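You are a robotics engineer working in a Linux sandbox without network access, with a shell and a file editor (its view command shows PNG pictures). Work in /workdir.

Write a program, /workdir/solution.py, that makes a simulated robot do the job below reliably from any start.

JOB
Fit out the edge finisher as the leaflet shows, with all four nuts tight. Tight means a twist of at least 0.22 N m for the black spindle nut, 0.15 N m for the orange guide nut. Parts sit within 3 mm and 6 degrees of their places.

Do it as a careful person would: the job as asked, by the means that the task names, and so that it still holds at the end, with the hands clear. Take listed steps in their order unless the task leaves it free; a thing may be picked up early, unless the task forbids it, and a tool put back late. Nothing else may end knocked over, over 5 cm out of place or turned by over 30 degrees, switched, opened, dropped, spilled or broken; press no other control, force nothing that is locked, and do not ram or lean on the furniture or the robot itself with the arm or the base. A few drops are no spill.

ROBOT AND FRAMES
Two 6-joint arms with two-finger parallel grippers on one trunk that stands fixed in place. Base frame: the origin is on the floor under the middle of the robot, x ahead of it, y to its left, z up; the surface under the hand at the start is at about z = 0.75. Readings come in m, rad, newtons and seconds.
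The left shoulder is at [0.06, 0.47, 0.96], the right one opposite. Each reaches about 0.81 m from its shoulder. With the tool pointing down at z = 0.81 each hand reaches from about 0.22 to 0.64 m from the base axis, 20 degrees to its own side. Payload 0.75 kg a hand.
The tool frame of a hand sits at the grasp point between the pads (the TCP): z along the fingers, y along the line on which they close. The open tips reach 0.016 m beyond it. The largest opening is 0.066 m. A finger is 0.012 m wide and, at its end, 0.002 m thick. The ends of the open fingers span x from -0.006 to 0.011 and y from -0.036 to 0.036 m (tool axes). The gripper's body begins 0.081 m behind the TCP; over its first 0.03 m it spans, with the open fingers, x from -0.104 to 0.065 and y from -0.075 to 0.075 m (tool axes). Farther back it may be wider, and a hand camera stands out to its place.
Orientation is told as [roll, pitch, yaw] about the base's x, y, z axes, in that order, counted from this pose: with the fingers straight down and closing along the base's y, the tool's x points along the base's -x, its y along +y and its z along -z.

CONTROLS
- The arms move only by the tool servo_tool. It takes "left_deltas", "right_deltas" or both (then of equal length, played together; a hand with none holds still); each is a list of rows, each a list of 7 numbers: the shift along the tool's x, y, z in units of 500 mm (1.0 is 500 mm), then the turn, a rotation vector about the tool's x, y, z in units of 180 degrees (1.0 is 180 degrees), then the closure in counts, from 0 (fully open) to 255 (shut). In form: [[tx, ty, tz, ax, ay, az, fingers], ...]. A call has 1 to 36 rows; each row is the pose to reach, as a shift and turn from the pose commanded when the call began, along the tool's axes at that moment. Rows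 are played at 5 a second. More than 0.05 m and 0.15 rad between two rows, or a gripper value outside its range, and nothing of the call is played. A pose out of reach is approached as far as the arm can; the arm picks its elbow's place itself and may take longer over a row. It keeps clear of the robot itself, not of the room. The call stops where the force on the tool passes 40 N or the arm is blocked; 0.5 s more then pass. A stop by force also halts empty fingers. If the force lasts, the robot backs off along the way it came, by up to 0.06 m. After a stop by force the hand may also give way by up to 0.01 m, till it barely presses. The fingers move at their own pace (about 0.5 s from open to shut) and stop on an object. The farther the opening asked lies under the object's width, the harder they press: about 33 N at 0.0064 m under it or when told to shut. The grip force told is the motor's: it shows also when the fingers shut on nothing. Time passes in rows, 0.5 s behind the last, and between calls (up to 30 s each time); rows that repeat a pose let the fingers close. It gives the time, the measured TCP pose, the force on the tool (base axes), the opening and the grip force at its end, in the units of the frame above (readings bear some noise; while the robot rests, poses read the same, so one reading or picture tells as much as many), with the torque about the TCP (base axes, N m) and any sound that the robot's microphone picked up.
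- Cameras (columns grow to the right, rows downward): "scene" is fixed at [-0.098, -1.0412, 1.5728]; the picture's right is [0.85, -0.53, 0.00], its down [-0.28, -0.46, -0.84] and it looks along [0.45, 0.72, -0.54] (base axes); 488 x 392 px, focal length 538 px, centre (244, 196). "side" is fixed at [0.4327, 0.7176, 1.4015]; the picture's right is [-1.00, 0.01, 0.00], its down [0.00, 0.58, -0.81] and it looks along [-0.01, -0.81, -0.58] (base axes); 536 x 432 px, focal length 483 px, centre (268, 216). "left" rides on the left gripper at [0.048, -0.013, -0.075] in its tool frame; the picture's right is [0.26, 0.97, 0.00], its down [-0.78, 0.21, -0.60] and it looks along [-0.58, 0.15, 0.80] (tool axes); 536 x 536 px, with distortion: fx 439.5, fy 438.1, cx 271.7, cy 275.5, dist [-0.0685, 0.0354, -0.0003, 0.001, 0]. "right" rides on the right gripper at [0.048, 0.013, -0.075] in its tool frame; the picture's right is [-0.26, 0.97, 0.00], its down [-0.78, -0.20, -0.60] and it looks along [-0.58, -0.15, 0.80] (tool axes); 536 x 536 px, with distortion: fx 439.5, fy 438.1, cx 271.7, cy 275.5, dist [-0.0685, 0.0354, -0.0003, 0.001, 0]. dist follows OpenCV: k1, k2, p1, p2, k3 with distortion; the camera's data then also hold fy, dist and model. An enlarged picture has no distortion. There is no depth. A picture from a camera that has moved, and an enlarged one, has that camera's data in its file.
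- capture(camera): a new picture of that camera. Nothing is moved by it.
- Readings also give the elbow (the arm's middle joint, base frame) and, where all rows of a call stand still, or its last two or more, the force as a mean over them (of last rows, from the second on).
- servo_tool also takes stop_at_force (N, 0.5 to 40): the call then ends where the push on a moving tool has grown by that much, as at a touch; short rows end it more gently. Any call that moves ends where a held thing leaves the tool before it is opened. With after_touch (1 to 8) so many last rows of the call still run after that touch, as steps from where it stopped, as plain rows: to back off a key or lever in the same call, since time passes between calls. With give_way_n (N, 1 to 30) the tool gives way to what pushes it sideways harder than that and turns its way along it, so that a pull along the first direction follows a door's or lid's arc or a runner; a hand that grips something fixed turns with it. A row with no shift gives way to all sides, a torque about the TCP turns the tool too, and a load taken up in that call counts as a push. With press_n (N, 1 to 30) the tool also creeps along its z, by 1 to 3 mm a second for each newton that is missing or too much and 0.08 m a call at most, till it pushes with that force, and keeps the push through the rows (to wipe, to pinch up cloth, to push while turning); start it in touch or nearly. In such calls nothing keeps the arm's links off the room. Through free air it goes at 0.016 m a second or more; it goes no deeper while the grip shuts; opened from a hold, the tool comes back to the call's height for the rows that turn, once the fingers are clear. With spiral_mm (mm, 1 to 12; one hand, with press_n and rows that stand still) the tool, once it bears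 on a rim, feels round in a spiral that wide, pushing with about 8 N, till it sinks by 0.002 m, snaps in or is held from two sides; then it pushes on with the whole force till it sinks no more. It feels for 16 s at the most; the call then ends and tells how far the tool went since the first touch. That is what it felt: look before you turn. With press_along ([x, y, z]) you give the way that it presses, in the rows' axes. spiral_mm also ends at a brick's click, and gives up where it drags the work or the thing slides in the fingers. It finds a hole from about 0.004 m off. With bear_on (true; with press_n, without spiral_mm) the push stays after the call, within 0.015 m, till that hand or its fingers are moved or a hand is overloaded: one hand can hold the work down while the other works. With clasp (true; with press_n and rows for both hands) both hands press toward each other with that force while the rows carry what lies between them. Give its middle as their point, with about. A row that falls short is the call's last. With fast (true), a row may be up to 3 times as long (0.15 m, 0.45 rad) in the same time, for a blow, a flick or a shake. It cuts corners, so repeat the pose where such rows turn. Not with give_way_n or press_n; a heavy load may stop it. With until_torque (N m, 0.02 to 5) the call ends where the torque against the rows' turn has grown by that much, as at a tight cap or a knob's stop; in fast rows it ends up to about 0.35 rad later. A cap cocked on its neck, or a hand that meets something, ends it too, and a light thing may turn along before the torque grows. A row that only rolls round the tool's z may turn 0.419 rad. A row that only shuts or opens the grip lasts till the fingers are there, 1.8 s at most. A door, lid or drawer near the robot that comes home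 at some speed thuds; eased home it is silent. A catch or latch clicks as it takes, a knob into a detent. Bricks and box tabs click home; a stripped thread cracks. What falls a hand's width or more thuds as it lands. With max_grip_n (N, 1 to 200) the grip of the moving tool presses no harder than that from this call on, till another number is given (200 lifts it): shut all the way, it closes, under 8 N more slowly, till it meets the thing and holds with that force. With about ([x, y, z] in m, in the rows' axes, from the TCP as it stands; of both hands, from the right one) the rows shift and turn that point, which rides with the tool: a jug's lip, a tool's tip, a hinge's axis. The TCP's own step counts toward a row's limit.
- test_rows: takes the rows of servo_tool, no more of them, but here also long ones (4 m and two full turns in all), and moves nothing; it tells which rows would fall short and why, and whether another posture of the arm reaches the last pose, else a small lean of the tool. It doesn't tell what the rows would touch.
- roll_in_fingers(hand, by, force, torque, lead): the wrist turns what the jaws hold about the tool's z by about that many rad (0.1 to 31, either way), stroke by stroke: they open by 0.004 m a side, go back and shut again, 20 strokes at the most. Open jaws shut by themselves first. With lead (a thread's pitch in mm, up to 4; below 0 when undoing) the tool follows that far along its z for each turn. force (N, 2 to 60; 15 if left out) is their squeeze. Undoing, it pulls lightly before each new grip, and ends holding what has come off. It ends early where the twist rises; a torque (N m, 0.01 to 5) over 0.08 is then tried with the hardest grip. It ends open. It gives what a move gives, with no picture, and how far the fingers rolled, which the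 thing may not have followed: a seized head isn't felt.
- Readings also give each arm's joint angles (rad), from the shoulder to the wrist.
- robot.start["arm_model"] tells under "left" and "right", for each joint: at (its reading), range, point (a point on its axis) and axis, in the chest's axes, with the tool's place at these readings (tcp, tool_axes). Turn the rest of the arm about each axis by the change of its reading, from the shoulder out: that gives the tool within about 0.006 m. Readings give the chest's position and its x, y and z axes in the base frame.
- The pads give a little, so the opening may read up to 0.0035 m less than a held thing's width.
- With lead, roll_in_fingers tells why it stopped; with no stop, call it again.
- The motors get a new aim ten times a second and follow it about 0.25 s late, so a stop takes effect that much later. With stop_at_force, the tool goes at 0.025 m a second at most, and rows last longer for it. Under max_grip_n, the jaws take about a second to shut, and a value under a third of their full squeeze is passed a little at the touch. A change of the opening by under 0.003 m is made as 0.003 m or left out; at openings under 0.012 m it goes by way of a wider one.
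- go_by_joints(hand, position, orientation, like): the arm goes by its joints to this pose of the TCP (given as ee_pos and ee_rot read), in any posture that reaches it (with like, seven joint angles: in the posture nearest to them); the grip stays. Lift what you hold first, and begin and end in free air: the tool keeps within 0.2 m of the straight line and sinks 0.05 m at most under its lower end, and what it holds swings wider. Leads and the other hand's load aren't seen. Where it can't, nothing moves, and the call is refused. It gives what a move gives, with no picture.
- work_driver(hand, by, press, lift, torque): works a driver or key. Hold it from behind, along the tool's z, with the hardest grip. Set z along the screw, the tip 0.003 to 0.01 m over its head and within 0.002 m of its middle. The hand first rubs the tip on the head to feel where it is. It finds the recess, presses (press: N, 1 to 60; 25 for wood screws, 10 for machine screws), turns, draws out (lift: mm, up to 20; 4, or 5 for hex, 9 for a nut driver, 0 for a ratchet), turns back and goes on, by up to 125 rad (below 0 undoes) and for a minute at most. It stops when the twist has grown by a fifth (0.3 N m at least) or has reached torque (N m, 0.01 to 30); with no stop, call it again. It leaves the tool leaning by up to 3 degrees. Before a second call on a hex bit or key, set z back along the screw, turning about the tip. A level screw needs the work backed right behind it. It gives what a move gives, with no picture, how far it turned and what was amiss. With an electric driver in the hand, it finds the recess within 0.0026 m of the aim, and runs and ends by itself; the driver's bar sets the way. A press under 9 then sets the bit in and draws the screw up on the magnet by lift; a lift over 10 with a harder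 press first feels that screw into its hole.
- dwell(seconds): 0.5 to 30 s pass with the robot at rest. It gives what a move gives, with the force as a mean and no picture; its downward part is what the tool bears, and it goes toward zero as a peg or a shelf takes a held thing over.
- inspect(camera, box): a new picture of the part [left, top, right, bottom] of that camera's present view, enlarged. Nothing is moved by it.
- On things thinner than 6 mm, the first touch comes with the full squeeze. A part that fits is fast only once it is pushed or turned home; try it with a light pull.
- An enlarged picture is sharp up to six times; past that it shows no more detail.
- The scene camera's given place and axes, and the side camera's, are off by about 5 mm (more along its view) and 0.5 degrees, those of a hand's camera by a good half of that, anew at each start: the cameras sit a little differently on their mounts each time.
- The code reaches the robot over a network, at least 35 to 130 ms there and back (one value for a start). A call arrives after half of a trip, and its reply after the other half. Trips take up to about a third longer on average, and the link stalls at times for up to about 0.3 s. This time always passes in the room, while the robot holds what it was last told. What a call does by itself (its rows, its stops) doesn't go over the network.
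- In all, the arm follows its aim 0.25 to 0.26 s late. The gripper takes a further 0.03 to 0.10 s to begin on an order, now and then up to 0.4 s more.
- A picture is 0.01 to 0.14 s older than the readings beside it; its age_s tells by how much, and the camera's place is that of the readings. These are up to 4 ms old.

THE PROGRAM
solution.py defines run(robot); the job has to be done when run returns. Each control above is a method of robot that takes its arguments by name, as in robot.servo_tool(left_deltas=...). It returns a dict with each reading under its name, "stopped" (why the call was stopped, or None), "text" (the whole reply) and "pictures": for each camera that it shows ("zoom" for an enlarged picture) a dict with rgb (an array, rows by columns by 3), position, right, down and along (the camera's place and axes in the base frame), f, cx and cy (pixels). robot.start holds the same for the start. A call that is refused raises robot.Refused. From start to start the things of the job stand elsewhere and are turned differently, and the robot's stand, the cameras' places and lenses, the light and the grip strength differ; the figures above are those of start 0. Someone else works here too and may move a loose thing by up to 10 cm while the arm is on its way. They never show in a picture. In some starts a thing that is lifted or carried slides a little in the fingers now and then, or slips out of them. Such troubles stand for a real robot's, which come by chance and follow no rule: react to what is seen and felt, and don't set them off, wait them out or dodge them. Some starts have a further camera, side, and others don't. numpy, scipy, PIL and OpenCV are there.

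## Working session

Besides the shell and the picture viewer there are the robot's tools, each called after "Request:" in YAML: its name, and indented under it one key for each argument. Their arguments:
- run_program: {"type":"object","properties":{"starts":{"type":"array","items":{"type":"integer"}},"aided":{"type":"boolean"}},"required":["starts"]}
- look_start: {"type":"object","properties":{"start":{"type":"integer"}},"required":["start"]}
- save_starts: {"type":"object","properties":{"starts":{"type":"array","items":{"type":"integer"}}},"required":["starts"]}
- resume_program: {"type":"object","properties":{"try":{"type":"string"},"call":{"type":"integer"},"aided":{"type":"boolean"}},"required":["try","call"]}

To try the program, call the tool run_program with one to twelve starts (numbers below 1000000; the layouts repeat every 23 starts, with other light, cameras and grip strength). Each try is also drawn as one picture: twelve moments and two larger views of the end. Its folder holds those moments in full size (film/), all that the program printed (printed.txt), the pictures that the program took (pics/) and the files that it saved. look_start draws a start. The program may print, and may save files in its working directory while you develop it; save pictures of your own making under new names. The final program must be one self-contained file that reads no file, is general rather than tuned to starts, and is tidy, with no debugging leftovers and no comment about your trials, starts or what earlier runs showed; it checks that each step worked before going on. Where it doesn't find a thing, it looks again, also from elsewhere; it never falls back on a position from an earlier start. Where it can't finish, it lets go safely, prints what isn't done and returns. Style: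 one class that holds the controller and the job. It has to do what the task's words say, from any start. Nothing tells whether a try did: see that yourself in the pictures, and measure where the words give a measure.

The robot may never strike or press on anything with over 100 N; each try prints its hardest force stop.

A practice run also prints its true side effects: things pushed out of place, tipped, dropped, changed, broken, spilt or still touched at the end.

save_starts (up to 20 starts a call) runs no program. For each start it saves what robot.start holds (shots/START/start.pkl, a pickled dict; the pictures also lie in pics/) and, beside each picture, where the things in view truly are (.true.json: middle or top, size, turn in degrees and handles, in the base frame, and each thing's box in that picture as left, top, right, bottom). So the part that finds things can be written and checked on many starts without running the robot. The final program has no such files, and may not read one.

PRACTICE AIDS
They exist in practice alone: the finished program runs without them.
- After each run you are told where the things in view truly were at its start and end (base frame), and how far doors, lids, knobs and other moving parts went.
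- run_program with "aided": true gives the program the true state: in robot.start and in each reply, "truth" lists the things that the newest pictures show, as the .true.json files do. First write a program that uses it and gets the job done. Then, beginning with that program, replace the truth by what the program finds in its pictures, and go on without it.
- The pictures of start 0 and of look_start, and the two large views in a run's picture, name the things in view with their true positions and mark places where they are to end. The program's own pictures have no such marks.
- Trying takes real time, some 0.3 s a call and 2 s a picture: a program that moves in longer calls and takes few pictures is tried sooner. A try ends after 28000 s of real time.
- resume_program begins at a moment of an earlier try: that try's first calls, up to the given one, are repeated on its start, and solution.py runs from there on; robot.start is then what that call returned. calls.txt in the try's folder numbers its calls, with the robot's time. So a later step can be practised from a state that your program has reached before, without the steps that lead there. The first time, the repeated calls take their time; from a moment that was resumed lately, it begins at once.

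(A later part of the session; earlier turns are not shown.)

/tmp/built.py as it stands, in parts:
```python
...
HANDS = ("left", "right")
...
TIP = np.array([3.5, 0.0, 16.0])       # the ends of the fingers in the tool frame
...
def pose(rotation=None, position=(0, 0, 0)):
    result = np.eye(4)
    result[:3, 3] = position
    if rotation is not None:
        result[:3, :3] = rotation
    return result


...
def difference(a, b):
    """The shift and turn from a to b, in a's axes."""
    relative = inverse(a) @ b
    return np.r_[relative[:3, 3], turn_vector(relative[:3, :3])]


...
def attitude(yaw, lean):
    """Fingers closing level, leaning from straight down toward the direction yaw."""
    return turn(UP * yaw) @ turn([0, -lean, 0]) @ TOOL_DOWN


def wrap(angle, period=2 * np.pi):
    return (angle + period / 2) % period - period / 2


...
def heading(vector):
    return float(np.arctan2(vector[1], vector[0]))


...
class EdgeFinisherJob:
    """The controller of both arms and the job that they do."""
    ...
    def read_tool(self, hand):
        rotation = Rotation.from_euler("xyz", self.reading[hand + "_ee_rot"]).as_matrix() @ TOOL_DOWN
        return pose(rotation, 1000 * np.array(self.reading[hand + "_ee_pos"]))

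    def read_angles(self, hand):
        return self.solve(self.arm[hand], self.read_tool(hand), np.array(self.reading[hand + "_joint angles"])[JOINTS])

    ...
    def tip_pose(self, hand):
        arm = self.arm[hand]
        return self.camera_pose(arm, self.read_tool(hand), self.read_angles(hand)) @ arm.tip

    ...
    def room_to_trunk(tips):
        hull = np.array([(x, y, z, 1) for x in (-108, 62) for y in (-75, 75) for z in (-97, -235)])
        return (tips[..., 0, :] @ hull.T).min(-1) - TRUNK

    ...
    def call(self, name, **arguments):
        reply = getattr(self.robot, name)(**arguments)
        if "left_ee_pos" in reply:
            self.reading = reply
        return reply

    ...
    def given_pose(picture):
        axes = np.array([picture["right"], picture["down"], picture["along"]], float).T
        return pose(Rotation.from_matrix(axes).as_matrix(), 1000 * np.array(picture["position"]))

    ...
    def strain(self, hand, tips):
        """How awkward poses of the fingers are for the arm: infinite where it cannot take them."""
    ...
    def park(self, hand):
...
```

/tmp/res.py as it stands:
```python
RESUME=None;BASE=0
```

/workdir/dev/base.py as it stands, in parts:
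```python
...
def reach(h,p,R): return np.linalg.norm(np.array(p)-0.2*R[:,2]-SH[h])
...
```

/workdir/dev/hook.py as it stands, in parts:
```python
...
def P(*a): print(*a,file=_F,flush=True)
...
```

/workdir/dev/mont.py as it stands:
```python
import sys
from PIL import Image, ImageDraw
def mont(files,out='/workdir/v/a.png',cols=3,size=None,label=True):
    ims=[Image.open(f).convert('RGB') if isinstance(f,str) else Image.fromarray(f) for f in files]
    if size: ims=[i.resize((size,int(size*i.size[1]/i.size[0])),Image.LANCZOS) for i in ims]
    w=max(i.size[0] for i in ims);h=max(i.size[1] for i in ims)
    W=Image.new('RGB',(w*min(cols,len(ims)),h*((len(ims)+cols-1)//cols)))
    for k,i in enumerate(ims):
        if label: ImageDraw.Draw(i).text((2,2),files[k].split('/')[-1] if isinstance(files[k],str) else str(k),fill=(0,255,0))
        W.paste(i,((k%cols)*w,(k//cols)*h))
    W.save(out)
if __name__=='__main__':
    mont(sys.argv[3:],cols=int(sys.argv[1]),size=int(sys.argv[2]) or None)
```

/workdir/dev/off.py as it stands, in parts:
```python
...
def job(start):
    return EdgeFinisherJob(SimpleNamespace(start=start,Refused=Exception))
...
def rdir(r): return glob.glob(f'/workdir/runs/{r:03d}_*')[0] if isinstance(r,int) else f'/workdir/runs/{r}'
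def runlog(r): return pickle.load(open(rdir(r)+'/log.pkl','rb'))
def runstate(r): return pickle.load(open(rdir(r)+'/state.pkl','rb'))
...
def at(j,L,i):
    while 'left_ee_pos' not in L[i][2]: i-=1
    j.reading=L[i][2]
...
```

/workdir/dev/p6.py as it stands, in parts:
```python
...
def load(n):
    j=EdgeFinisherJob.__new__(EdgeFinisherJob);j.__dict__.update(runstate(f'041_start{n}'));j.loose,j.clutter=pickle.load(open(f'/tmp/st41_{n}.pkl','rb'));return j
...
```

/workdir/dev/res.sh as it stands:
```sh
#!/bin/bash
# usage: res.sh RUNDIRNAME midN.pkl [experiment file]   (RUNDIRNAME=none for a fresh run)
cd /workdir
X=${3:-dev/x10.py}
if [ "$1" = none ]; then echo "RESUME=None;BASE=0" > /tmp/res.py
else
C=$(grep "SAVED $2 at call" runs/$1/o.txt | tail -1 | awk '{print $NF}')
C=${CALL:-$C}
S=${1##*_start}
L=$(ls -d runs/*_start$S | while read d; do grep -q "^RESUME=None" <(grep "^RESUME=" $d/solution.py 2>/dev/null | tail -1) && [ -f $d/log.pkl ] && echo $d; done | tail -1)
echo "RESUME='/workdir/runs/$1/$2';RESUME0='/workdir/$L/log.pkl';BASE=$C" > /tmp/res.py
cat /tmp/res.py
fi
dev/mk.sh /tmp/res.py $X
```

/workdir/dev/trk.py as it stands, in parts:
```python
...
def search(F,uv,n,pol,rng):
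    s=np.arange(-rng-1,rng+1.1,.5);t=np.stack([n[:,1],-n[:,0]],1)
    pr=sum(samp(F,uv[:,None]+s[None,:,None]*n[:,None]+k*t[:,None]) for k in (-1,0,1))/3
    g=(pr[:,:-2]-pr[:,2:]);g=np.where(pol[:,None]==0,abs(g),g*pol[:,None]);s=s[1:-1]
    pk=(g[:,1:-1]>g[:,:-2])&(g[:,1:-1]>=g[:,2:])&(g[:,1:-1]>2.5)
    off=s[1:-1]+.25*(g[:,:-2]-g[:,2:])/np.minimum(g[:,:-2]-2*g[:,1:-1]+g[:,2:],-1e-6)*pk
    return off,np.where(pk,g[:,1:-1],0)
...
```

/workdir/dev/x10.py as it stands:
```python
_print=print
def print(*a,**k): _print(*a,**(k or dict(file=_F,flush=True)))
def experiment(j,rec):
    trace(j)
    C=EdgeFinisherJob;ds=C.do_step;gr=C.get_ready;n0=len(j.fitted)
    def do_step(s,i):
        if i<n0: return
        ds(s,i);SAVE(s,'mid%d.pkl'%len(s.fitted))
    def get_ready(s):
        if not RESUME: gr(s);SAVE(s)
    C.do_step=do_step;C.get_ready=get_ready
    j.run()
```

```bash
cd /workdir/dev && ls ../runs/044_start5/pics | sed -n 100,112p; cat > m4.py <<'E'
from off import *
import os,re
for name in ('044_start5','044_start11','044_start3'):
    L=runlog(name);j=EdgeFinisherJob.__new__(EdgeFinisherJob);j.__dict__.update(runstate(name))
    D={'left':[],'right':[]}
    for f in sorted(glob.glob(rdir(name)+'/pics/*.json')):
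        b=os.path.basename(f)
        if 'true' in b: continue
        k=int(b.split('_')[0])
        if not k: continue
        n,kw,r=L[k];hand=kw.get('camera')
        if hand not in D: continue
        pic=json.load(open(f));at(j,L,k)
        D[hand].append((k,n,L[k-1][0],j.read_tool(hand),j.given_pose(pic)))
    for h,d in D.items():
        A=np.vstack([np.hstack([t[:3,:3],np.eye(3)]) for *_,t,c in d]);y=np.hstack([(c-t)[:3,3] for *_,t,c in d])
        x=np.linalg.lstsq(A,y,rcond=None)[0];r=(y-A@x).reshape(-1,3)
        x0=np.linalg.lstsq(A[:,:3],y,rcond=None)[0];r0=(y-A[:,:3]@x0).reshape(-1,3)
        print(name,h,len(d),x,'res',r.std(0),'vs',x0,r0.std(0),'mount',j.arm[h].mount[:3,3])
        print([(d[i][0],d[i][1],d[i][2],r[i].round(1).tolist()) for i in np.argsort(-np.linalg.norm(r,axis=1))[:4]])
E
python m4.py
```

```text
1089_left.png
1091_left.json
1091_left.png
1093_left.json
1093_left.png
1095_left.json
1095_left.png
1097_left.json
1097_left.png
1100_left.json
1100_left.png
1103_right.json
1103_right.pngTraceback (most recent call last):
  File "/workdir/dev/m4.py", line 11, in <module>
    n,kw,r=L[k];hand=kw.get('camera')
           ~^^^
IndexError: list index out of range
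```

```bash
cd /workdir/dev && python - <<'E'
import re
s=open('m4.py').read()
s=s.replace("""    for f in sorted(glob.glob(rdir(name)+'/pics/*.json')):
        b=os.path.basename(f)
        if 'true' in b: continue
        k=int(b.split('_')[0])
        if not k: continue
""","""    fs=sorted([f for f in glob.glob(rdir(name)+'/pics/*.json') if 'true' not in f and int(os.path.basename(f).split('_')[0])],key=lambda f:int(os.path.basename(f).split('_')[0]))
    ks=[k for k,l in enumerate(L) if l[0] in('capture','inspect')];print(len(fs),len(ks))
    for f,k in zip(fs,ks):
""")
open('m4.py','w').write(s)
E
python m4.py
```

```text
202 202
044_start5 left 125 [ 48.21 -12.77 -74.6   -1.6    0.23  -0.34] res [0.21 0.23 0.17] vs [ 49.24 -13.1  -74.45] [0.47 0.67 0.34] mount [ 49.51 -13.61 -74.35]
[(300, 'capture', 'inspect', [0.8, -1.0, 0.0]), (1131, 'capture', 'inspect', [0.0, -1.2, -0.0]), (118, 'capture', 'servo_tool', [0.6, 0.3, -0.5]), (1096, 'capture', 'inspect', [0.8, -0.2, 0.3])]
044_start5 right 77 [ 48.2   12.79 -74.71  -0.42   0.63  -0.02] res [0.18 0.2  0.35] vs [ 48.04  13.36 -74.61] [0.35 0.29 0.35] mount [ 48.39  13.43 -74.64]
[(411, 'capture', 'inspect', [-0.5, 0.0, -2.2]), (483, 'capture', 'inspect', [0.3, 0.8, 1.4]), (741, 'inspect', 'servo_tool', [0.1, -0.1, 1.0]), (127, 'capture', 'servo_tool', [-0.1, 0.7, -0.1])]
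197 197
044_start11 left 145 [ 48.2  -12.8  -74.5   -0.32   1.61  -0.24] res [0.16 0.22 0.29] vs [ 48.59 -12.24 -74.34] [0.45 0.51 0.29] mount [ 49.07 -11.11 -74.28]
[(546, 'capture', 'inspect', [0.1, -1.3, 2.5]), (308, 'capture', 'inspect', [-0.7, -0.2, -1.6]), (480, 'capture', 'inspect', [0.0, -1.0, -0.4]), (1164, 'inspect', 'servo_tool', [0.5, 0.2, 0.2])]
044_start11 right 52 [ 48.23  12.68 -74.43   0.35   0.67   0.19] res [0.13 0.18 0.16] vs [ 47.64  12.79 -74.58] [0.27 0.3  0.22] mount [ 47.38  12.94 -74.73]
[(372, 'inspect', 'servo_tool', [0.3, 0.2, 0.5]), (181, 'inspect', 'dwell', [-0.2, -0.0, -0.5]), (128, 'capture', 'servo_tool', [-0.1, 0.3, 0.3]), (83, 'capture', 'servo_tool', [0.2, -0.4, -0.0])]
158 158
044_start3 left 128 [ 48.23 -12.75 -74.64  -0.78   1.6   -0.41] res [0.16 0.16 0.28] vs [ 48.6  -12.18 -74.32] [0.44 0.51 0.29] mount [ 49.55 -11.65 -74.18]
[(380, 'capture', 'inspect', [0.3, 0.8, 2.6]), (397, 'capture', 'inspect', [0.6, 0.1, -0.9]), (31, 'capture', 'dwell', [0.5, 0.1, 0.1]), (256, 'capture', 'inspect', [-0.1, -0.2, -0.4])]
044_start3 right 30 [ 48.15  12.78 -74.69   0.2    0.76  -0.02] res [0.14 0.12 0.18] vs [ 47.58  13.15 -74.64] [0.34 0.22 0.15] mount [ 47.74  13.42 -74.69]
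[(81, 'capture', 'servo_tool', [0.1, 0.3, -0.3]), (993, 'inspect', 'servo_tool', [-0.1, 0.1, 0.4]), (994, 'capture', 'inspect', [-0.1, 0.1, 0.4]), (83, 'capture', 'servo_tool', [-0.1, -0.0, -0.3])]
```

```bash
cd /workdir && head -c 2500 runs/017_start4/o.txt; echo; grep -n "out of reach" -r runs/044_start1/printed.txt runs/044_start1/calls.txt | head -3; cat dev/mk.sh; cd dev; python - <<'E'
from off import *
for name in ('044_start1','044_start6'):
    L=runlog(name)
    for i,(n,kw,r) in enumerate(L):
        ks=[k for k in r if 'reach' in k]
        if ks: print(name,i,{k:r[k] for k in ks}); last=r
print(last['text'])
E
```

```text
{'stopped': None, 'text': "left hand would fall short: row 19, 20 (row 19: the arm would meet the robot's body; short by 0.008 m and 0.0 rad; no clear posture reaches the last pose from here; it does with the tool turned by [-0.14, 0.209, 0.0] rad about the base axes)", 'left hand would fall short': "row 19, 20 (row 19: the arm would meet the robot's body; short by 0.008 m and 0.0 rad; no clear posture reaches the last pose from here; it does with the tool turned by [-0.14, 0.209, 0.0] rad about the base axes)", 'pictures': {}} 0.16083788871765137
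-0.2 0 0 left hand would fall short: row 19, 20 (row 19: the arm would meet the robot's body; short by 0.008 m and 0.0 rad; no clear posture reaches the last p
-0.2 0 -0.8 left hand would fall short: row 18, 19, 20 (row 18: the arm would meet the robot's body; short by 0.005 m and 0.0 rad; no clear posture reaches the la
-0.2 0 0.8 left hand would fall short: row 19, 20 (row 19: the arm would meet the robot's body; short by 0.006 m and 0.0 rad; no clear posture reaches the last p
-0.2 0 1.57 left hand would fall short: row 18, 19, 20 (row 18: the arm would meet the robot's body; short by 0.007 m and 0.0 rad; no clear posture reaches the la
-0.2 0 -1.57 left hand would fall short: row 18, 19, 20 (row 18: the arm would meet the robot's body; short by 0.008 m and 0.0 rad; no clear posture reaches the la
-0.2 -0.25 0 every row is in reach
-0.2 -0.25 -0.8 left hand would fall short: row 19, 20 (row 19: the arm would meet the robot's body; short by 0.007 m and 0.0 rad; no clear posture reaches the last p
-0.2 -0.25 0.8 left hand would fall short: row 20 (row 20: the arm would meet the robot's body; short by 0.005 m and 0.0 rad; no clear posture reaches the last pose 
-0.2 -0.25 1.57 left hand would fall short: row 18, 19, 20 (row 18: the arm would meet the robot's body; short by 0.003 m and 0.0 rad; no clear posture reaches the la
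-0.2 -0.25 -1.57 left hand would fall short: row 18, 19, 20 (row 18: the arm would meet the robot's body; short by 0.008 m and 0.0 rad; no clear posture reaches the la
-0.2 0.25 0 left hand would fall short: row 16, 17, 18, 19, 20 (row 16: the arm would meet the robot's body; short by 0.005 m and 0.0 rad; no clear posture reache
-0.2 0.25 -0.8 left hand would fall short: row 17, 18, 19, 20 (row 17: the arm would meet the robot's body; short by 0.005 m and 0.0 rad; no clear posture reaches th
-0.2 0.25 0.8 left hand would fall short: row 18, 19, 20 (row 18: the arm would meet the robot's body;
#!/bin/bash
cd /workdir; cat src/[0-8]*.py dev/hook.py "$@" > solution.py; python3 -m py_compile solution.py; date
044_start1 253 {'right hand out of reach, approached as far as the arm can': "row 3 (row 3: the arm would meet the robot's body; short by 0.004 m and 0.0 rad)"}
044_start1 254 {'right hand out of reach, approached as far as the arm can': "row 1 (row 1: the arm would meet the robot's body; short by 0.004 m and 0.0 rad)"}
044_start1 255 {'right hand out of reach, approached as far as the arm can': "row 1 (row 1: the arm would meet the robot's body; short by 0.004 m and 0.0 rad)"}
044_start1 256 {'right hand out of reach, approached as far as the arm can': "row 1 (row 1: the arm would meet the robot's body; short by 0.004 m and 0.0 rad)"}
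044_start1 257 {'right hand out of reach, approached as far as the arm can': "row 1 (row 1: the arm would meet the robot's body; short by 0.004 m and 0.0 rad)"}
044_start1 258 {'right hand out of reach, approached as far as the arm can': "row 1 (row 1: the arm would meet the robot's body; short by 0.004 m and 0.0 rad)"}
044_start1 260 {'right hand out of reach, approached as far as the arm can': "row 1 (row 1: the arm would meet the robot's body; short by 0.004 m and 0.0 rad)"}
044_start1 262 {'right hand out of reach, approached as far as the arm can': "row 1 (row 1: the arm would meet the robot's body; short by 0.003 m and 0.0 rad)"}
044_start1 264 {'right hand out of reach, approached as far as the arm can': "row 1 (row 1: the arm would meet the robot's body; short by 0.004 m and 0.0 rad)"}
044_start1 270 {'right hand out of reach, approached as far as the arm can': 'row 1 (row 1: the arm is stretched; short by 0.008 m and 0.0 rad)'}
044_start1 271 {'right hand out of reach, approached as far as the arm can': 'row 1 (row 1: the arm is stretched; short by 0.02 m and 0.017 rad)'}
044_start1 272 {'right hand out of reach, approached as far as the arm can': 'row 1 (row 1: the arm is stretched; short by 0.011 m and 0.017 rad)'}
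044_start1 273 {'right hand out of reach, approached as far as the arm can': 'row 1 (row 1: the arm is stretched; short by 0.02 m and 0.035 rad)'}
044_start1 274 {'right hand out of reach, approached as far as the arm can': 'row 1 (row 1: the arm is stretched; short by 0.011 m and 0.017 rad)'}
044_start1 275 {'right hand out of reach, approached as far as the arm can': 'row 1 (row 1: the arm is stretched; short by 0.01 m and 0.017 rad)'}
044_start1 276 {'right hand out of reach, approached as far as the arm can': 'row 2 (row 2: the arm is stretched; short by 0.032 m and 0.052 rad)'}
044_start6 465 {'right hand out of reach, approached as far as the arm can': "row 3 (row 3: the arm would meet the robot's body; short by 0.009 m and 0.0 rad)"}
044_start6 468 {'right hand out of reach, approached as far as the arm can': "row 2 (row 2: the arm would meet the robot's body; short by 0.006 m and 0.0 rad)"}
044_start6 474 {'right hand out of reach, approached as far as the arm can': "row 1 (row 1: the arm would meet the robot's body; short by 0.003 m and 0.0 rad)"}
044_start6 477 {'right hand out of reach, approached as far as the arm can': "row 3 (row 3: the arm would meet the robot's body; short by 0.004 m and 0.0 rad)"}
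044_start6 478 {'right hand out of reach, approached as far as the arm can': "row 3 (row 3: the arm would meet the robot's body; short by 0.007 m and 0.0 rad)"}
044_start6 479 {'right hand out of reach, approached as far as the arm can': "row 3 (row 3: the arm would meet the robot's body; short by 0.003 m and 0.0 rad)"}
044_start6 480 {'right hand out of reach, approached as far as the arm can': "row 3 (row 3: the arm would meet the robot's body; short by 0.004 m and 0.0 rad)"}
044_start6 484 {'right hand out of reach, approached as far as the arm can': "row 1 (row 1: the arm would meet the robot's body; short by 0.003 m and 0.0 rad)"}
044_start6 485 {'right hand out of reach, approached as far as the arm can': "row 1 (row 1: the arm would meet the robot's body; short by 0.006 m and 0.0 rad)"}
044_start6 486 {'right hand out of reach, approached as far as the arm can': "row 1 (row 1: the arm would meet the robot's body; short by 0.006 m and 0.0 rad)"}
044_start6 487 {'right hand out of reach, approached as far as the arm can': "row 1 (row 1: the arm would meet the robot's body; short by 0.006 m and 0.0 rad)"}
044_start6 488 {'right hand out of reach, approached as far as the arm can': "row 1 (row 1: the arm would meet the robot's body; short by 0.006 m and 0.0 rad)"}
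044_start6 489 {'right hand out of reach, approached as far as the arm can': "row 1 (row 1: the arm would meet the robot's body; short by 0.006 m and 0.0 rad)"}
044_start6 490 {'right hand out of reach, approached as far as the arm can': "row 1 (row 1: the arm would meet the robot's body; short by 0.005 m and 0.0 rad)"}
044_start6 491 {'right hand out of reach, approached as far as the arm can': "row 1 (row 1: the arm would meet the robot's body; short by 0.006 m and 0.0 rad)"}
044_start6 492 {'right hand out of reach, approached as far as the arm can': "row 1 (row 1: the arm would meet the robot's body; short by 0.006 m and 0.0 rad)"}
044_start6 493 {'right hand out of reach, approached as far as the arm can': "row 1 (row 1: the arm would meet the robot's body; short by 0.005 m and 0.0 rad)"}
044_start6 494 {'right hand out of reach, approached as far as the arm can': "row 1 (row 1: the arm would meet the robot's body; short by 0.006 m and 0.0 rad)"}
044_start6 495 {'right hand out of reach, approached as far as the arm can': "row 1 (row 1: the arm would meet the robot's body; short by 0.006 m and 0.0 rad)"}
044_start6 496 {'right hand out of reach, approached as far as the arm can': "row 1 (row 1: the arm would meet the robot's body; short by 0.006 m and 0.0 rad)"}
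044_start6 497 {'right hand out of reach, approached as far as the arm can': "row 1 (row 1: the arm would meet the robot's body; short by 0.005 m and 0.0 rad)"}
044_start6 498 {'right hand out of reach, approached as far as the arm can': "row 1 (row 1: the arm would meet the robot's body; short by 0.006 m and 0.0 rad)"}
044_start6 499 {'right hand out of reach, approached as far as the arm can': "row 1 (row 1: the arm would meet the robot's body; short by 0.006 m and 0.0 rad)"}
044_start6 500 {'right hand out of reach, approached as far as the arm can': "row 1 (row 1: the arm would meet the robot's body; short by 0.006 m and 0.0 rad)"}
044_start6 501 {'right hand out of reach, approached as far as the arm can': "row 1 (row 1: the arm would meet the robot's body; short by 0.006 m and 0.0 rad)"}
044_start6 502 {'right hand out of reach, approached as far as the arm can': 'row 4 (row 4: the arm is stretched; short by 0.021 m and 0.0 rad)'}
044_start6 503 {'right hand out of reach, approached as far as the arm can': 'row 1 (row 1: the arm is stretched; short by 0.045 m and 0.017 rad)'}
044_start6 535 {'right hand out of reach, approached as far as the arm can': "row 2 (row 2: the arm would meet the robot's body; short by 0.015 m and 0.0 rad)"}
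044_start6 538 {'right hand out of reach, approached as far as the arm can': "row 2 (row 2: the arm would meet the robot's body; short by 0.006 m and 0.0 rad)"}
044_start6 544 {'right hand out of reach, approached as far as the arm can': "row 1 (row 1: the arm would meet the robot's body; short by 0.005 m and 0.0 rad)"}
044_start6 545 {'right hand out of reach, approached as far as the arm can': "row 1 (row 1: the arm would meet the robot's body; short by 0.005 m and 0.0 rad)"}
044_start6 546 {'right hand out of reach, approached as far as the arm can': "row 1 (row 1: the arm would meet the robot's body; short by 0.006 m and 0.0 rad)"}
044_start6 549 {'right hand out of reach, approached as far as the arm can': "row 3 (row 3: the arm would meet the robot's body; short by 0.004 m and 0.0 rad)"}
044_start6 550 {'right hand out of reach, approached as far as the arm can': "row 3 (row 3: the arm would meet the robot's body; short by 0.003 m and 0.0 rad)"}
044_start6 551 {'right hand out of reach, approached as far as the arm can': "row 3 (row 3: the arm would meet the robot's body; short by 0.004 m and 0.0 rad)"}
044_start6 552 {'right hand out of reach, approached as far as the arm can': "row 1 (row 1: the arm would meet the robot's body; short by 0.004 m and 0.0 rad)"}
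044_start6 553 {'right hand out of reach, approached as far as the arm can': "row 1 (row 1: the arm would meet the robot's body; short by 0.003 m and 0.0 rad)"}
044_start6 555 {'right hand out of reach, approached as far as the arm can': "row 1 (row 1: the arm would meet the robot's body; short by 0.009 m and 0.0 rad)"}
044_start6 557 {'right hand out of reach, approached as far as the arm can': "row 1 (row 1: the arm would meet the robot's body; short by 0.006 m and 0.0 rad)"}
044_start6 558 {'right hand out of reach, approached as far as the arm can': "row 1 (row 1: the arm would meet the robot's body; short by 0.006 m and 0.0 rad)"}
044_start6 559 {'right hand out of reach, approached as far as the arm can': "row 1 (row 1: the arm would meet the robot's body; short by 0.005 m and 0.0 rad)"}
044_start6 560 {'right hand out of reach, approached as far as the arm can': "row 1 (row 1: the arm would meet the robot's body; short by 0.004 m and 0.0 rad)"}
044_start6 561 {'right hand out of reach, approached as far as the arm can': "row 1 (row 1: the arm would meet the robot's body; short by 0.005 m and 0.0 rad)"}
044_start6 562 {'right hand out of reach, approached as far as the arm can': "row 1 (row 1: the arm would meet the robot's body; short by 0.004 m and 0.0 rad)"}
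044_start6 563 {'right hand out of reach, approached as far as the arm can': "row 1 (row 1: the arm would meet the robot's body; short by 0.004 m and 0.0 rad)"}
044_start6 564 {'right hand out of reach, approached as far as the arm can': "row 1 (row 1: the arm would meet the robot's body; short by 0.006 m and 0.0 rad)"}
044_start6 565 {'right hand out of reach, approached as far as the arm can': "row 1 (row 1: the arm would meet the robot's body; short by 0.004 m and 0.0 rad)"}
044_start6 566 {'right hand out of reach, approached as far as the arm can': "row 1 (row 1: the arm would meet the robot's body; short by 0.004 m and 0.0 rad)"}
044_start6 567 {'right hand out of reach, approached as far as the arm can': "row 1 (row 1: the arm would meet the robot's body; short by 0.005 m and 0.0 rad)"}
044_start6 568 {'right hand out of reach, approached as far as the arm can': "row 1 (row 1: the arm would meet the robot's body; short by 0.004 m and 0.0 rad)"}
044_start6 569 {'right hand out of reach, approached as far as the arm can': "row 1 (row 1: the arm would meet the robot's body; short by 0.004 m and 0.0 rad)"}
044_start6 570 {'right hand out of reach, approached as far as the arm can': "row 1 (row 1: the arm would meet the robot's body; short by 0.004 m and 0.0 rad)"}
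044_start6 571 {'right hand out of reach, approached as far as the arm can': "row 1 (row 1: the arm would meet the robot's body; short by 0.004 m and 0.0 rad)"}
044_start6 572 {'right hand out of reach, approached as far as the arm can': "row 1 (row 1: the arm would meet the robot's body; short by 0.004 m and 0.0 rad)"}
044_start6 574 {'right hand out of reach, approached as far as the arm can': 'row 1 (row 1: the arm is stretched; short by 0.009 m and 0.0 rad)'}
time_s: 834.0
left_ee_pos: [0.2786, 0.4763, 1.0387]
left_ee_rot: [0.063, -0.002, 0.0]
left_ft_force: [1.6, -0.8, 0.2]
left_torque: [0.03, -0.05, 0.0]
left_grip_width: 0.0659
left_grasp_force: 0.0
left_joint angles: [0.03, -0.464, 0.0, 2.091, -0.063, 1.515, 0.033]
left_elbow: [-0.021, 0.4719, 1.2549]
right_ee_pos: [0.2854, 0.057, 0.977]
right_ee_rot: [-0.033, -0.038, 1.204]
right_ft_force: [-2.5, -5.7, -0.5]
right_torque: [0.13, -0.05, -0.02]
right_grip_width: 0.0659
right_grasp_force: 0.0
right_joint angles: [1.178, 0.979, 0.0, 0.255, -0.035, 1.868, -0.037]
right_elbow: [0.168, -0.2089, 1.0779]
right hand out of reach, approached as far as the arm can: row 1 (row 1: the arm is stretched; short by 0.009 m and 0.0 rad)
right joints allow a turn about the tool's z of: [2.967, -2.967]
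chest position: [-0.0, 0.0, 0.9601]
chest axes: [[1.0, 0.0, 0.0], [0.0, 1.0, 0.0], [0.0, 0.0, 1.0]]
```

```bash
cd /workdir && cat > dev/x17.py <<'E'
import re
def experiment(j,rec):
    for h in HANDS: j.park(h)
    rng=np.random.default_rng(0);out=[]
    for n in range(1100):
        h='right' if n%4 else 'left';a=j.arm[h];now=j.read_tool(h)
        y=a.side*rng.uniform(-40,480);z=rng.choice([750,765,790,830,900,1000]);lean=rng.choice([-.3,0,0,0,.2,.4,.6])
        az=heading(np.array([240,y,0])-a.shoulder);yaw=az+rng.uniform(-2.2,2.2)
        xs=np.arange(340,135,-6)
        tips=[pose(attitude(az,0),(330,a.side*300,950))]+[pose(attitude(yaw,lean),(x,y,z)) for x in xs]
        rows=[[*(d[:3]/500).tolist(),*(d[3:]/np.pi).tolist(),0] for d in (difference(now,t@pose(None,-TIP)) for t in tips)]
        try: r=j.call('test_rows',**{h+'_deltas':rows});out.append((h,y,z,yaw,lean,r['text']))
        except rec.Refused as e: P(e)
    pickle.dump(out,open('reach.pkl','wb'))
E
dev/res.sh none x dev/x17.py
```

```text
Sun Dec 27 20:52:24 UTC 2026
```

Request:
run_program:
  starts: [0]
  aided: true

```text
start 0: the program ran to its end; ended at 61 s after 1102 calls; force stops 0; side effects: none; picture: runs/045_start0/film.png
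truly, at the start (base frame, m): steel collar middle [0.509, 0.185, 0.754], turned -93.0 degrees; sanding drum middle [0.276, 0.052, 0.771], turned 106.0 degrees; steel collar middle [0.579, -0.049, 0.756], turned 102.0 degrees; steel collar middle [0.371, -0.328, 0.754], turned -95.0 degrees; grooved burnisher middle [0.589, -0.168, 0.766], turned -120.0 degrees; brass spacer middle [0.285, -0.271, 0.756], turned 144.0 degrees; felt buff middle [0.444, -0.327, 0.759], turned -75.0 degrees; steel collar middle [0.526, -0.358, 0.754], turned -43.0 degrees; strap guide middle [0.269, -0.113, 0.756], turned -102.0 degrees; beeswax stick middle [0.569, -0.259, 0.777], turned -6.0 degrees; little gum jar middle [0.566, 0.211, 0.77], turned 136.0 degrees; black spindle nut middle [0.492, 0.259, 0.758], turned 11.0 degrees; orange guide nut middle [0.283, 0.206, 0.758], turned -2.0 degrees; black spindle nut middle [0.34, -0.211, 0.758], turned -92.0 degrees; orange guide nut middle [0.583, -0.39, 0.758], turned -62.0 degrees; care tray middle [0.396, 0.4, 0.764], turned -90.0 degrees
truly, at the end (base frame, m): steel collar middle [0.509, 0.185, 0.754], turned -93.0 degrees; sanding drum middle [0.276, 0.052, 0.771], turned 106.0 degrees; steel collar middle [0.579, -0.049, 0.756], turned 102.0 degrees; steel collar middle [0.371, -0.328, 0.754], turned -95.0 degrees; grooved burnisher middle [0.589, -0.168, 0.766], turned -120.0 degrees; brass spacer middle [0.285, -0.271, 0.756], turned 144.0 degrees; felt buff middle [0.444, -0.327, 0.759], turned -75.0 degrees; steel collar middle [0.526, -0.358, 0.754], turned -43.0 degrees; strap guide middle [0.269, -0.113, 0.756], turned -102.0 degrees; beeswax stick middle [0.569, -0.259, 0.777], turned -6.0 degrees; little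 gum jar middle [0.566, 0.211, 0.77], turned 136.0 degrees; black spindle nut middle [0.492, 0.259, 0.758], turned 11.0 degrees; orange guide nut middle [0.283, 0.206, 0.758], turned -2.0 degrees; black spindle nut middle [0.34, -0.211, 0.758], turned -92.0 degrees; orange guide nut middle [0.583, -0.39, 0.758], turned -62.0 degrees; scrap tray middle [0.395, -0.533, 0.763], turned -90.0 degrees
```

```bash
cd /workdir/dev && cat > t1.py <<'E'
from off import *
import re,collections
out=pickle.load(open(rdir(45)+'/reach.pkl','rb'));j=job(runlog(45)[0][2]);xs=np.arange(340,135,-6)
D=[];C=collections.Counter()
for h,y,z,yaw,lean,t in out:
    m=re.search(r"\(row (\d+): ([^;]*);",t)
    if not m: C['ok']+=1;continue
    C[m[2]]+=1
    if 'body' in m[2] and int(m[1])>2:
        x=xs[int(m[1])-2]+5;tip=pose(attitude(yaw,lean),(x,y,z));D.append((h,tip,yaw,lean))
print(C,len(D))
pickle.dump(D,open('/tmp/D.pkl','wb'))
for z in (750,765,790,830,900,1000):
  for lo,hi in ((-40,40),(40,120),(120,200),(200,300),(300,480)):
    r=np.array([j.room_to_trunk(t) for h,t,*_ in D if t[2,3]==z and lo<t[1,3]*j.arm[h].side<hi])
    if len(r): print(z,lo,hi,len(r),np.percentile(r,[0,25,50,75,100]).round())
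E
python t1.py
```

```text
Counter({"the arm would meet the robot's body": 736, 'ok': 312, 'joint 6 at its end (1 is at the shoulder)': 26, 'the arm is stretched': 10, "the arm can't take that pose from this posture": 6, 'joint 2 at its end (1 is at the shoulder)': 5, 'joint 5 at its end (1 is at the shoulder)': 5}) 736
750 -40 40 33 [-74. -23.  -7.  -0.  18.]
750 40 120 21 [-59. -41. -17.  -3.   9.]
750 120 200 34 [-68. -34. -20.  -5.  21.]
750 200 300 36 [-60. -30. -15.  -0.  23.]
750 300 480 57 [-74. -21.  -8.   3.  21.]
765 -40 40 23 [-71. -43. -21.  -9.  13.]
765 40 120 30 [-67. -26.  -9.  -4.   9.]
765 120 200 26 [-92. -37. -14.  -2.   8.]
765 200 300 39 [-79. -11.  -6.   1.  13.]
765 300 480 64 [-67. -30.  -8.   4.  25.]
790 -40 40 26 [-94. -68. -39. -17.   3.]
790 40 120 21 [-77. -60. -21. -15.  13.]
790 120 200 28 [-84. -36. -20. -13.  12.]
790 200 300 27 [-78. -59. -25. -16.   3.]
790 300 480 60 [-73. -37. -15.  -3.  19.]
830 -40 40 33 [-142.  -74.  -35.  -19.    8.]
830 40 120 17 [-114.  -76.  -39.  -27.  -11.]
830 120 200 26 [-111.  -39.  -32.  -24.   -7.]
830 200 300 38 [-146.  -78.  -38.  -29.   -4.]
830 300 480 60 [-109.  -62.  -34.  -17.    2.]
900 300 480 35 [-135.  -80.  -59.  -43.  -32.]
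1000 300 480 2 [-201. -195. -189. -183. -177.]
```

```bash
cd /workdir/dev && cat > t2.py <<'E'
from off import *
D=pickle.load(open('/tmp/D.pkl','rb'))
for z in ((750,765),(790,),(830,)):
  for lean in (0,.4,-.3):
    r=sorted((round(float(wrap(yaw*(1 if h=='right' else -1))),1),int(t[0,3]-(0)),int(t[2,3])) for h,t,yaw,l in D if t[2,3] in z and l==lean)
    print(z,lean,' '.join('%.1f:%d'%(a,b) for a,b,c in r[::max(1,len(r)//36)]))
E
python t2.py
```

```text
(750, 765) 0 -1.9:243 -1.5:237 -1.4:237 -1.2:237 -0.9:237 -0.7:231 -0.6:225 -0.6:225 -0.5:225 -0.4:219 -0.2:207 -0.1:201 -0.0:201 0.2:207 0.2:213 0.3:213 0.3:225 0.5:219 0.6:225 0.7:231 0.8:231 0.9:237 1.0:237 1.2:237 1.2:237 1.3:237 1.4:237 1.4:237 1.4:243 1.6:237 1.7:237 1.8:243 1.9:243 2.1:243 2.2:243 2.4:237 2.6:231 2.8:219 2.9:219 3.0:213
(750, 765) 0.4 -2.1:225 -1.7:237 -1.0:249 -1.0:249 -1.0:249 -1.0:249 -0.9:261 -0.8:249 -0.8:255 -0.7:249 -0.7:255 -0.7:261 -0.7:261 -0.6:255 -0.5:249 -0.5:249 -0.4:261 -0.3:261 -0.1:273 0.0:267 0.1:273 0.1:273 0.2:267 0.3:267 0.3:267 0.6:261 0.7:261 0.8:261 0.9:261 1.0:249 1.0:255 1.0:261 1.0:267 1.0:267 1.2:243 1.4:237 1.6:231 1.7:243 1.8:237 1.9:231 1.9:231 1.9:231 1.9:231 1.9:231 1.9:231 1.9:231 1.9:231 2.0:225 2.0:231 2.0:231 2.1:231 2.2:219 2.2:225 2.2:225 2.3:219 2.3:219 2.5:213 2.6:201 2.7:201 2.8:195 2.8:195 2.8:195 3.0:183 3.1:177 3.1:177
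(750, 765) -0.3 -1.7:249 -1.2:231 -1.1:231 -1.0:225 -1.0:225 -0.7:213 -0.7:213 -0.5:201 -0.5:207 -0.4:201 -0.3:195 -0.3:195 -0.3:195 -0.2:189 -0.2:195 -0.1:183 -0.0:177 0.0:183 -0.0:183 0.1:189 0.2:189 0.2:189 0.2:189 0.4:201 0.5:207 0.6:213 0.6:213 0.9:219 1.1:231 1.1:231 1.1:231 1.2:231 1.3:237 1.4:237 1.4:243 1.5:243 1.7:255 1.9:261 2.2:273 2.3:249 2.3:279 2.4:291 2.4:291 2.5:249 2.8:315 2.9:237 2.9:321 3.0:321 3.1:321
(790,) 0 -1.5:231 -1.3:237 -1.3:243 -1.2:231 -1.2:237 -1.1:231 -1.0:225 -1.0:225 -0.9:225 -0.8:225 -0.8:225 -0.7:219 -0.7:219 -0.7:219 -0.5:213 -0.2:195 -0.2:195 -0.2:201 -0.1:195 -0.1:195 -0.0:189 0.0:219 0.1:189 0.1:195 0.1:195 0.2:201 0.2:219 0.3:219 0.4:207 0.4:207 0.4:207 0.4:207 0.4:219 0.6:213 0.6:213 0.7:219 0.7:219 0.8:225 0.9:225 0.9:225 0.9:225 0.9:225 1.0:225 1.0:225 1.1:231 1.1:231 1.2:225 1.2:231 1.2:231 1.3:231 1.6:231 1.6:237 1.7:231 1.7:231 1.7:231 2.0:231 2.0:231 2.0:231 2.1:231 2.1:231 2.2:231 2.2:231 2.2:237 2.5:225 2.6:219 2.6:219 2.6:219 2.6:219 2.9:207 2.9:207 3.0:207
(790,) 0.4 -1.4:237 -1.3:237 -1.3:249 -0.7:237 -0.7:243 -0.7:243 -0.7:243 -0.5:237 -0.5:237 -0.4:231 -0.3:237 -0.1:219 -0.1:255 0.0:261 0.1:225 0.2:225 0.4:237 0.4:237 0.5:237 0.6:237 0.9:243 1.2:255 1.6:231 1.7:225 2.2:219 2.8:195
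(790,) -0.3 -1.6:237 -1.6:243 -0.6:207 0.6:201 0.8:213 0.9:219 1.0:219 1.1:225 1.4:225 1.4:225 1.5:237 1.7:237 1.8:237 1.9:243 2.1:243 2.2:243 2.3:243 2.6:237 2.7:237
(830,) 0 -2.0:225 -1.5:213 -0.9:201 -0.9:219 -0.8:213 -0.3:189 -0.3:195 -0.2:189 0.0:183 0.1:183 0.1:189 0.3:189 0.4:195 0.4:195 0.4:195 0.5:195 0.5:201 0.7:201 0.8:201 0.9:207 1.0:207 1.1:207 1.3:207 1.4:213 1.4:213 1.5:213 1.5:213 1.6:207 1.7:213 1.8:213 1.9:213 2.0:207 2.1:207 2.3:207 2.5:201 2.7:195 2.7:195 2.8:189 2.9:189
(830,) 0.4 -1.3:213 -1.2:225 -0.9:207 -0.4:225 -0.3:225 -0.1:189 -0.0:183 0.2:189 0.2:249 0.4:195 0.5:201 0.7:207 0.9:207 1.0:213 1.2:213 1.2:231 1.3:213 1.5:213 1.5:225 1.8:219 2.5:201 2.6:201
(830,) -0.3 -1.2:213 -0.7:201 -0.7:201 -0.6:201 -0.5:195 -0.3:189 -0.2:189 -0.1:183 0.0:183 0.4:195 0.4:195 0.7:201 0.7:201 0.9:207 1.1:207 1.1:207 1.1:207 1.2:207 1.8:213 1.9:213 2.3:237 2.3:237 2.8:195
```

```bash
cd /workdir/dev && cat > t3.py <<'E'
from off import *
from scipy.optimize import least_squares
import re
out=pickle.load(open(rdir(45)+'/reach.pkl','rb'));xs=np.arange(340,135,-6)
T=[];K=[];H=[]
for h,y,z,yaw,lean,t in out:
    m=re.search(r"\(row (\d+): ([^;]*); short by ([\d.]+)",t)
    if not m: T.append(pose(attitude(yaw,lean),(xs[-1],y,z)));K.append(0);H.append(h)
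    elif 'body' in m[2] and int(m[1])>2:
        T.append(pose(attitude(yaw,lean),(xs[int(m[1])-2]+1000*float(m[3]),y,z)));K.append(1);H.append(h)
T=np.array(T);K=np.array(K);S=np.array([1 if h=='left' else -1 for h in H])
def dist(p,T):
    X0,Z0=p[:2];sp=p[2:].reshape(-1,4);sp=np.vstack([sp,sp*(1,-1,1,1)])
    w=T[:,:3,:3]@sp[:,:3].T+T[:,:3,3:]
    dx,dz=w[:,0]-X0,w[:,2]-Z0
    d=np.where((dx>0)|(dz>0),np.hypot(np.maximum(dx,0),np.maximum(dz,0)),np.maximum(dx,dz))-sp[:,3]
    return d.min(1)
def res(p): d=dist(p,T);return np.where(K,d,np.minimum(d,0))
rng=np.random.default_rng(1)
for n in (2,3,4):
  best=None
  for it in range(25):
    p=np.r_[rng.uniform(100,140),rng.uniform(850,950),np.c_[rng.uniform(-50,40,n),rng.uniform(0,70,n),rng.uniform(-220,-20,n),rng.uniform(20,50,n)].ravel()]
    f=least_squares(res,p,loss='soft_l1',f_scale=2,max_nfev=80)
    if best is None or f.cost<best.cost: best=f
  r=res(best.x);print(n,best.x[:2].round(),best.x[2:].reshape(-1,4).round().tolist(),np.percentile(r[K==1],[0,1,5,25,50,75,95,99,100]).round(1),r[K==0].min())
pickle.dump((T,K,S,best.x),open('/tmp/T.pkl','wb'))
E
python t3.py
```

```text
2 [145. 856.] [[-5.0, 35.0, -105.0, 66.0], [1.0, 32.0, 7.0, 38.0]] [-17.6 -12.7  -9.   -2.9  -0.    2.9  12.9  30.1 101. ] -0.2451064579324509
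3 [143. 853.] [[-17.0, -1499.0, -116.0, 4.0], [1.0, 33.0, 9.0, 39.0], [-4.0, 36.0, -97.0, 66.0]] [-16.7 -11.2  -7.7  -2.6  -0.1   2.7  10.6  21.7 101.7] -0.26276366711982035
4 [222. 902.] [[-5.0, 42.0, -47.0, -26.0], [-2.0, 33.0, -105.0, -13.0], [12.0, 45.0, 70.0, -72.0], [-35.0, 178.0, -232.0, 60.0]] [-16.   -9.9  -6.6  -1.9   0.1   1.4   7.1  21.3 105.5] -0.876463552918409
```

```bash
cd /workdir/dev && cat > t4.py <<'E'
from off import *
T,K,S,p=pickle.load(open('/tmp/T.pkl','rb'))
p=np.array([145,856,-5,35,-105,66,1,32,7,38.])
def dist(p,T):
    X0,Z0=p[:2];sp=p[2:].reshape(-1,4);sp=np.vstack([sp,sp*(1,-1,1,1)])
    w=T[:,:3,:3]@sp[:,:3].T+T[:,:3,3:]
    dx,dz=w[:,0]-X0,w[:,2]-Z0
    d=np.where((dx>0)|(dz>0),np.hypot(np.maximum(dx,0),np.maximum(dz,0)),np.maximum(dx,dz))-sp[:,3]
    return d.min(1)
d=dist(p,T);j=job(runlog(45)[0][2])
for i in np.argsort(-d*K)[:22]:
    t=T[i];print(S[i],t[:3,3].round(),'yaw %.1f lean %.1f d %.0f old %.0f'%(heading(t[:,1])-np.pi/2,np.arccos(-t[2,2])*np.sign(t[2,0]+1e-9),d[i],j.room_to_trunk(t)),'strain %.1f'%j.strain('left' if S[i]>0 else 'right',t))
for name,k in (('044_start1',253),('044_start1',258),('044_start6',465),('044_start6',490),('044_start6',535),('044_start6',560)):
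    L=runlog(name);j.__dict__.update(runstate(name));at(j,L,k);t=j.read_tool('right')@pose(None,TIP);w=j.tip_pose('right')
    print(name,k,t[:3,3].round(),np.round(j.reading['right_ee_rot'],2),'d read %.0f world %.0f'%(dist(p,t[None])[0],dist(p,w[None])[0]),w[:3,3].round(),'old %.0f %.0f'%(j.room_to_trunk(t),j.room_to_trunk(w)),j.read_angles('right').round(2))
E
python t4.py
```

```text
1 [ 167.  455. 1000.] yaw 0.4 lean -0.6 d 100 old -175 strain inf
1 [ 144.  408. 1000.] yaw -0.4 lean -0.6 d 100 old -198 strain inf
-1 [ 319. -185.  750.] yaw -3.2 lean 0.3 d 69 old -2 strain inf
-1 [ 319. -137.  750.] yaw -3.3 lean 0.3 d 67 old -7 strain inf
1 [319. 192. 750.] yaw -2.9 lean 0.3 d 66 old -9 strain inf
-1 [317.   2. 750.] yaw -3.5 lean 0.3 d 61 old -13 strain inf
-1 [ 294. -234.  750.] yaw -3.8 lean 0.3 d 33 old -29 strain inf
-1 [ 291. -337.  750.] yaw -3.9 lean 0.3 d 30 old -30 strain inf
-1 [ 249. -432.  830.] yaw 0.2 lean -0.4 d 29 old -54 strain inf
-1 [ 209. -407.  900.] yaw 0.4 lean -0.6 d 29 old -133 strain inf
-1 [ 227. -466.  830.] yaw -0.7 lean -0.2 d 24 old -46 strain inf
-1 [ 229. -469.  830.] yaw -0.8 lean -0.2 d 24 old -43 strain inf
1 [273. 199. 750.] yaw -0.1 lean -0.4 d 23 old -24 strain inf
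-1 [ 252. -387.  750.] yaw -0.1 lean -0.2 d 22 old -5 strain inf
1 [272. 176. 765.] yaw -0.1 lean -0.4 d 22 old -26 strain inf
1 [271. -22. 750.] yaw 0.1 lean -0.4 d 22 old -25 strain inf
-1 [270. -52. 765.] yaw 0.0 lean -0.4 d 21 old -25 strain inf
-1 [252.  -8. 750.] yaw -0.1 lean -0.2 d 21 old -7 strain inf
-1 [ 218. -478.  790.] yaw 0.0 lean 0.0 d 20 old 11 strain inf
-1 [ 221. -451.  790.] yaw 0.2 lean 0.0 d 19 old 5 strain inf
1 [260. 477. 790.] yaw -0.0 lean -0.4 d 18 old -33 strain inf
-1 [ 279. -383.  750.] yaw -4.0 lean 0.3 d 18 old -32 strain inf
044_start1 253 [242. -92. 756.] [-0.   -0.14  0.21] d read 14 world 21 [243. -96. 759.] old -9 4 [ 1.18  0.52  1.87 -0.19  0.68  1.1 ]
044_start1 258 [242. -93. 755.] [-0.01 -0.14  0.22] d read 14 world 21 [243. -97. 758.] old -10 3 [ 1.18  0.52  1.88 -0.19  0.68  1.1 ]
044_start6 465 [236.   0. 791.] [-0.04 -0.01  1.22] d read 2 world 9 [238.  -3. 793.] old -8 3 [ 1.23  0.71  1.36 -0.05  1.07  0.03]
044_start6 490 [240.   8. 778.] [-0.04  0.    1.23] d read -1 world 6 [241.   4. 780.] old -3 7 [ 1.23  0.76  1.3  -0.04  1.08  0.02]
044_start6 535 [236.   0. 791.] [-0.04  0.    1.23] d read 1 world 9 [237.  -3. 793.] old -7 3 [ 1.23  0.71  1.35 -0.04  1.08  0.02]
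044_start6 560 [239.   4. 773.] [-0.04  0.    1.23] d read -3 world 4 [241.   0. 776.] old -3 7 [ 1.22  0.76  1.33 -0.04  1.06  0.02]
```

```bash
cd /workdir/dev && python - <<'E'
from off import *
import os
for d in sorted(glob.glob('/workdir/runs/04[134]_start*')):
    name=os.path.basename(d)
    try: L=runlog(name)
    except Exception: continue
    o=[]
    for i,(n,kw,r) in enumerate(L):
        ks=[k for k in r if 'reach' in k]
        if ks: o.append((i,len(kw.get('left_deltas',kw.get('right_deltas'))),r[ks[0]][:110]))
    print(name,len(o),o[:2])
E
```

```text
041_start0 0 []
041_start1 0 []
041_start10 0 []
041_start11 0 []
041_start2 0 []
041_start3 0 []
041_start5 0 []
041_start7 0 []
041_start8 0 []
041_start9 0 []
043_start0 0 []
043_start1 0 []
043_start10 0 []
043_start11 0 []
043_start2 0 []
043_start7 3 [(218, 2, "row 1 (row 1: the arm would meet the robot's body; short by 0.004 m and 0.0 rad)"), (219, 2, "row 1 (row 1: the arm would meet the robot's body; short by 0.005 m and 0.0 rad)")]
043_start8 0 []
043_start9 0 []
044_start0 0 []
044_start1 16 [(253, 4, "row 3 (row 3: the arm would meet the robot's body; short by 0.004 m and 0.0 rad)"), (254, 2, "row 1 (row 1: the arm would meet the robot's body; short by 0.004 m and 0.0 rad)")]
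044_start10 0 []
044_start11 0 []
044_start2 0 []
044_start3 0 []
044_start5 27 [(1151, 2, "row 1 (row 1: the arm can't take that pose from this posture; short by 0.005 m and 0.0 rad)"), (1166, 12, "row 4 (row 4: the arm can't take that pose from this posture; short by 0.004 m and 0.017 rad)")]
044_start6 55 [(465, 4, "row 3 (row 3: the arm would meet the robot's body; short by 0.009 m and 0.0 rad)"), (468, 3, "row 2 (row 2: the arm would meet the robot's body; short by 0.006 m and 0.0 rad)")]
044_start7 0 []
044_start9 0 []
```

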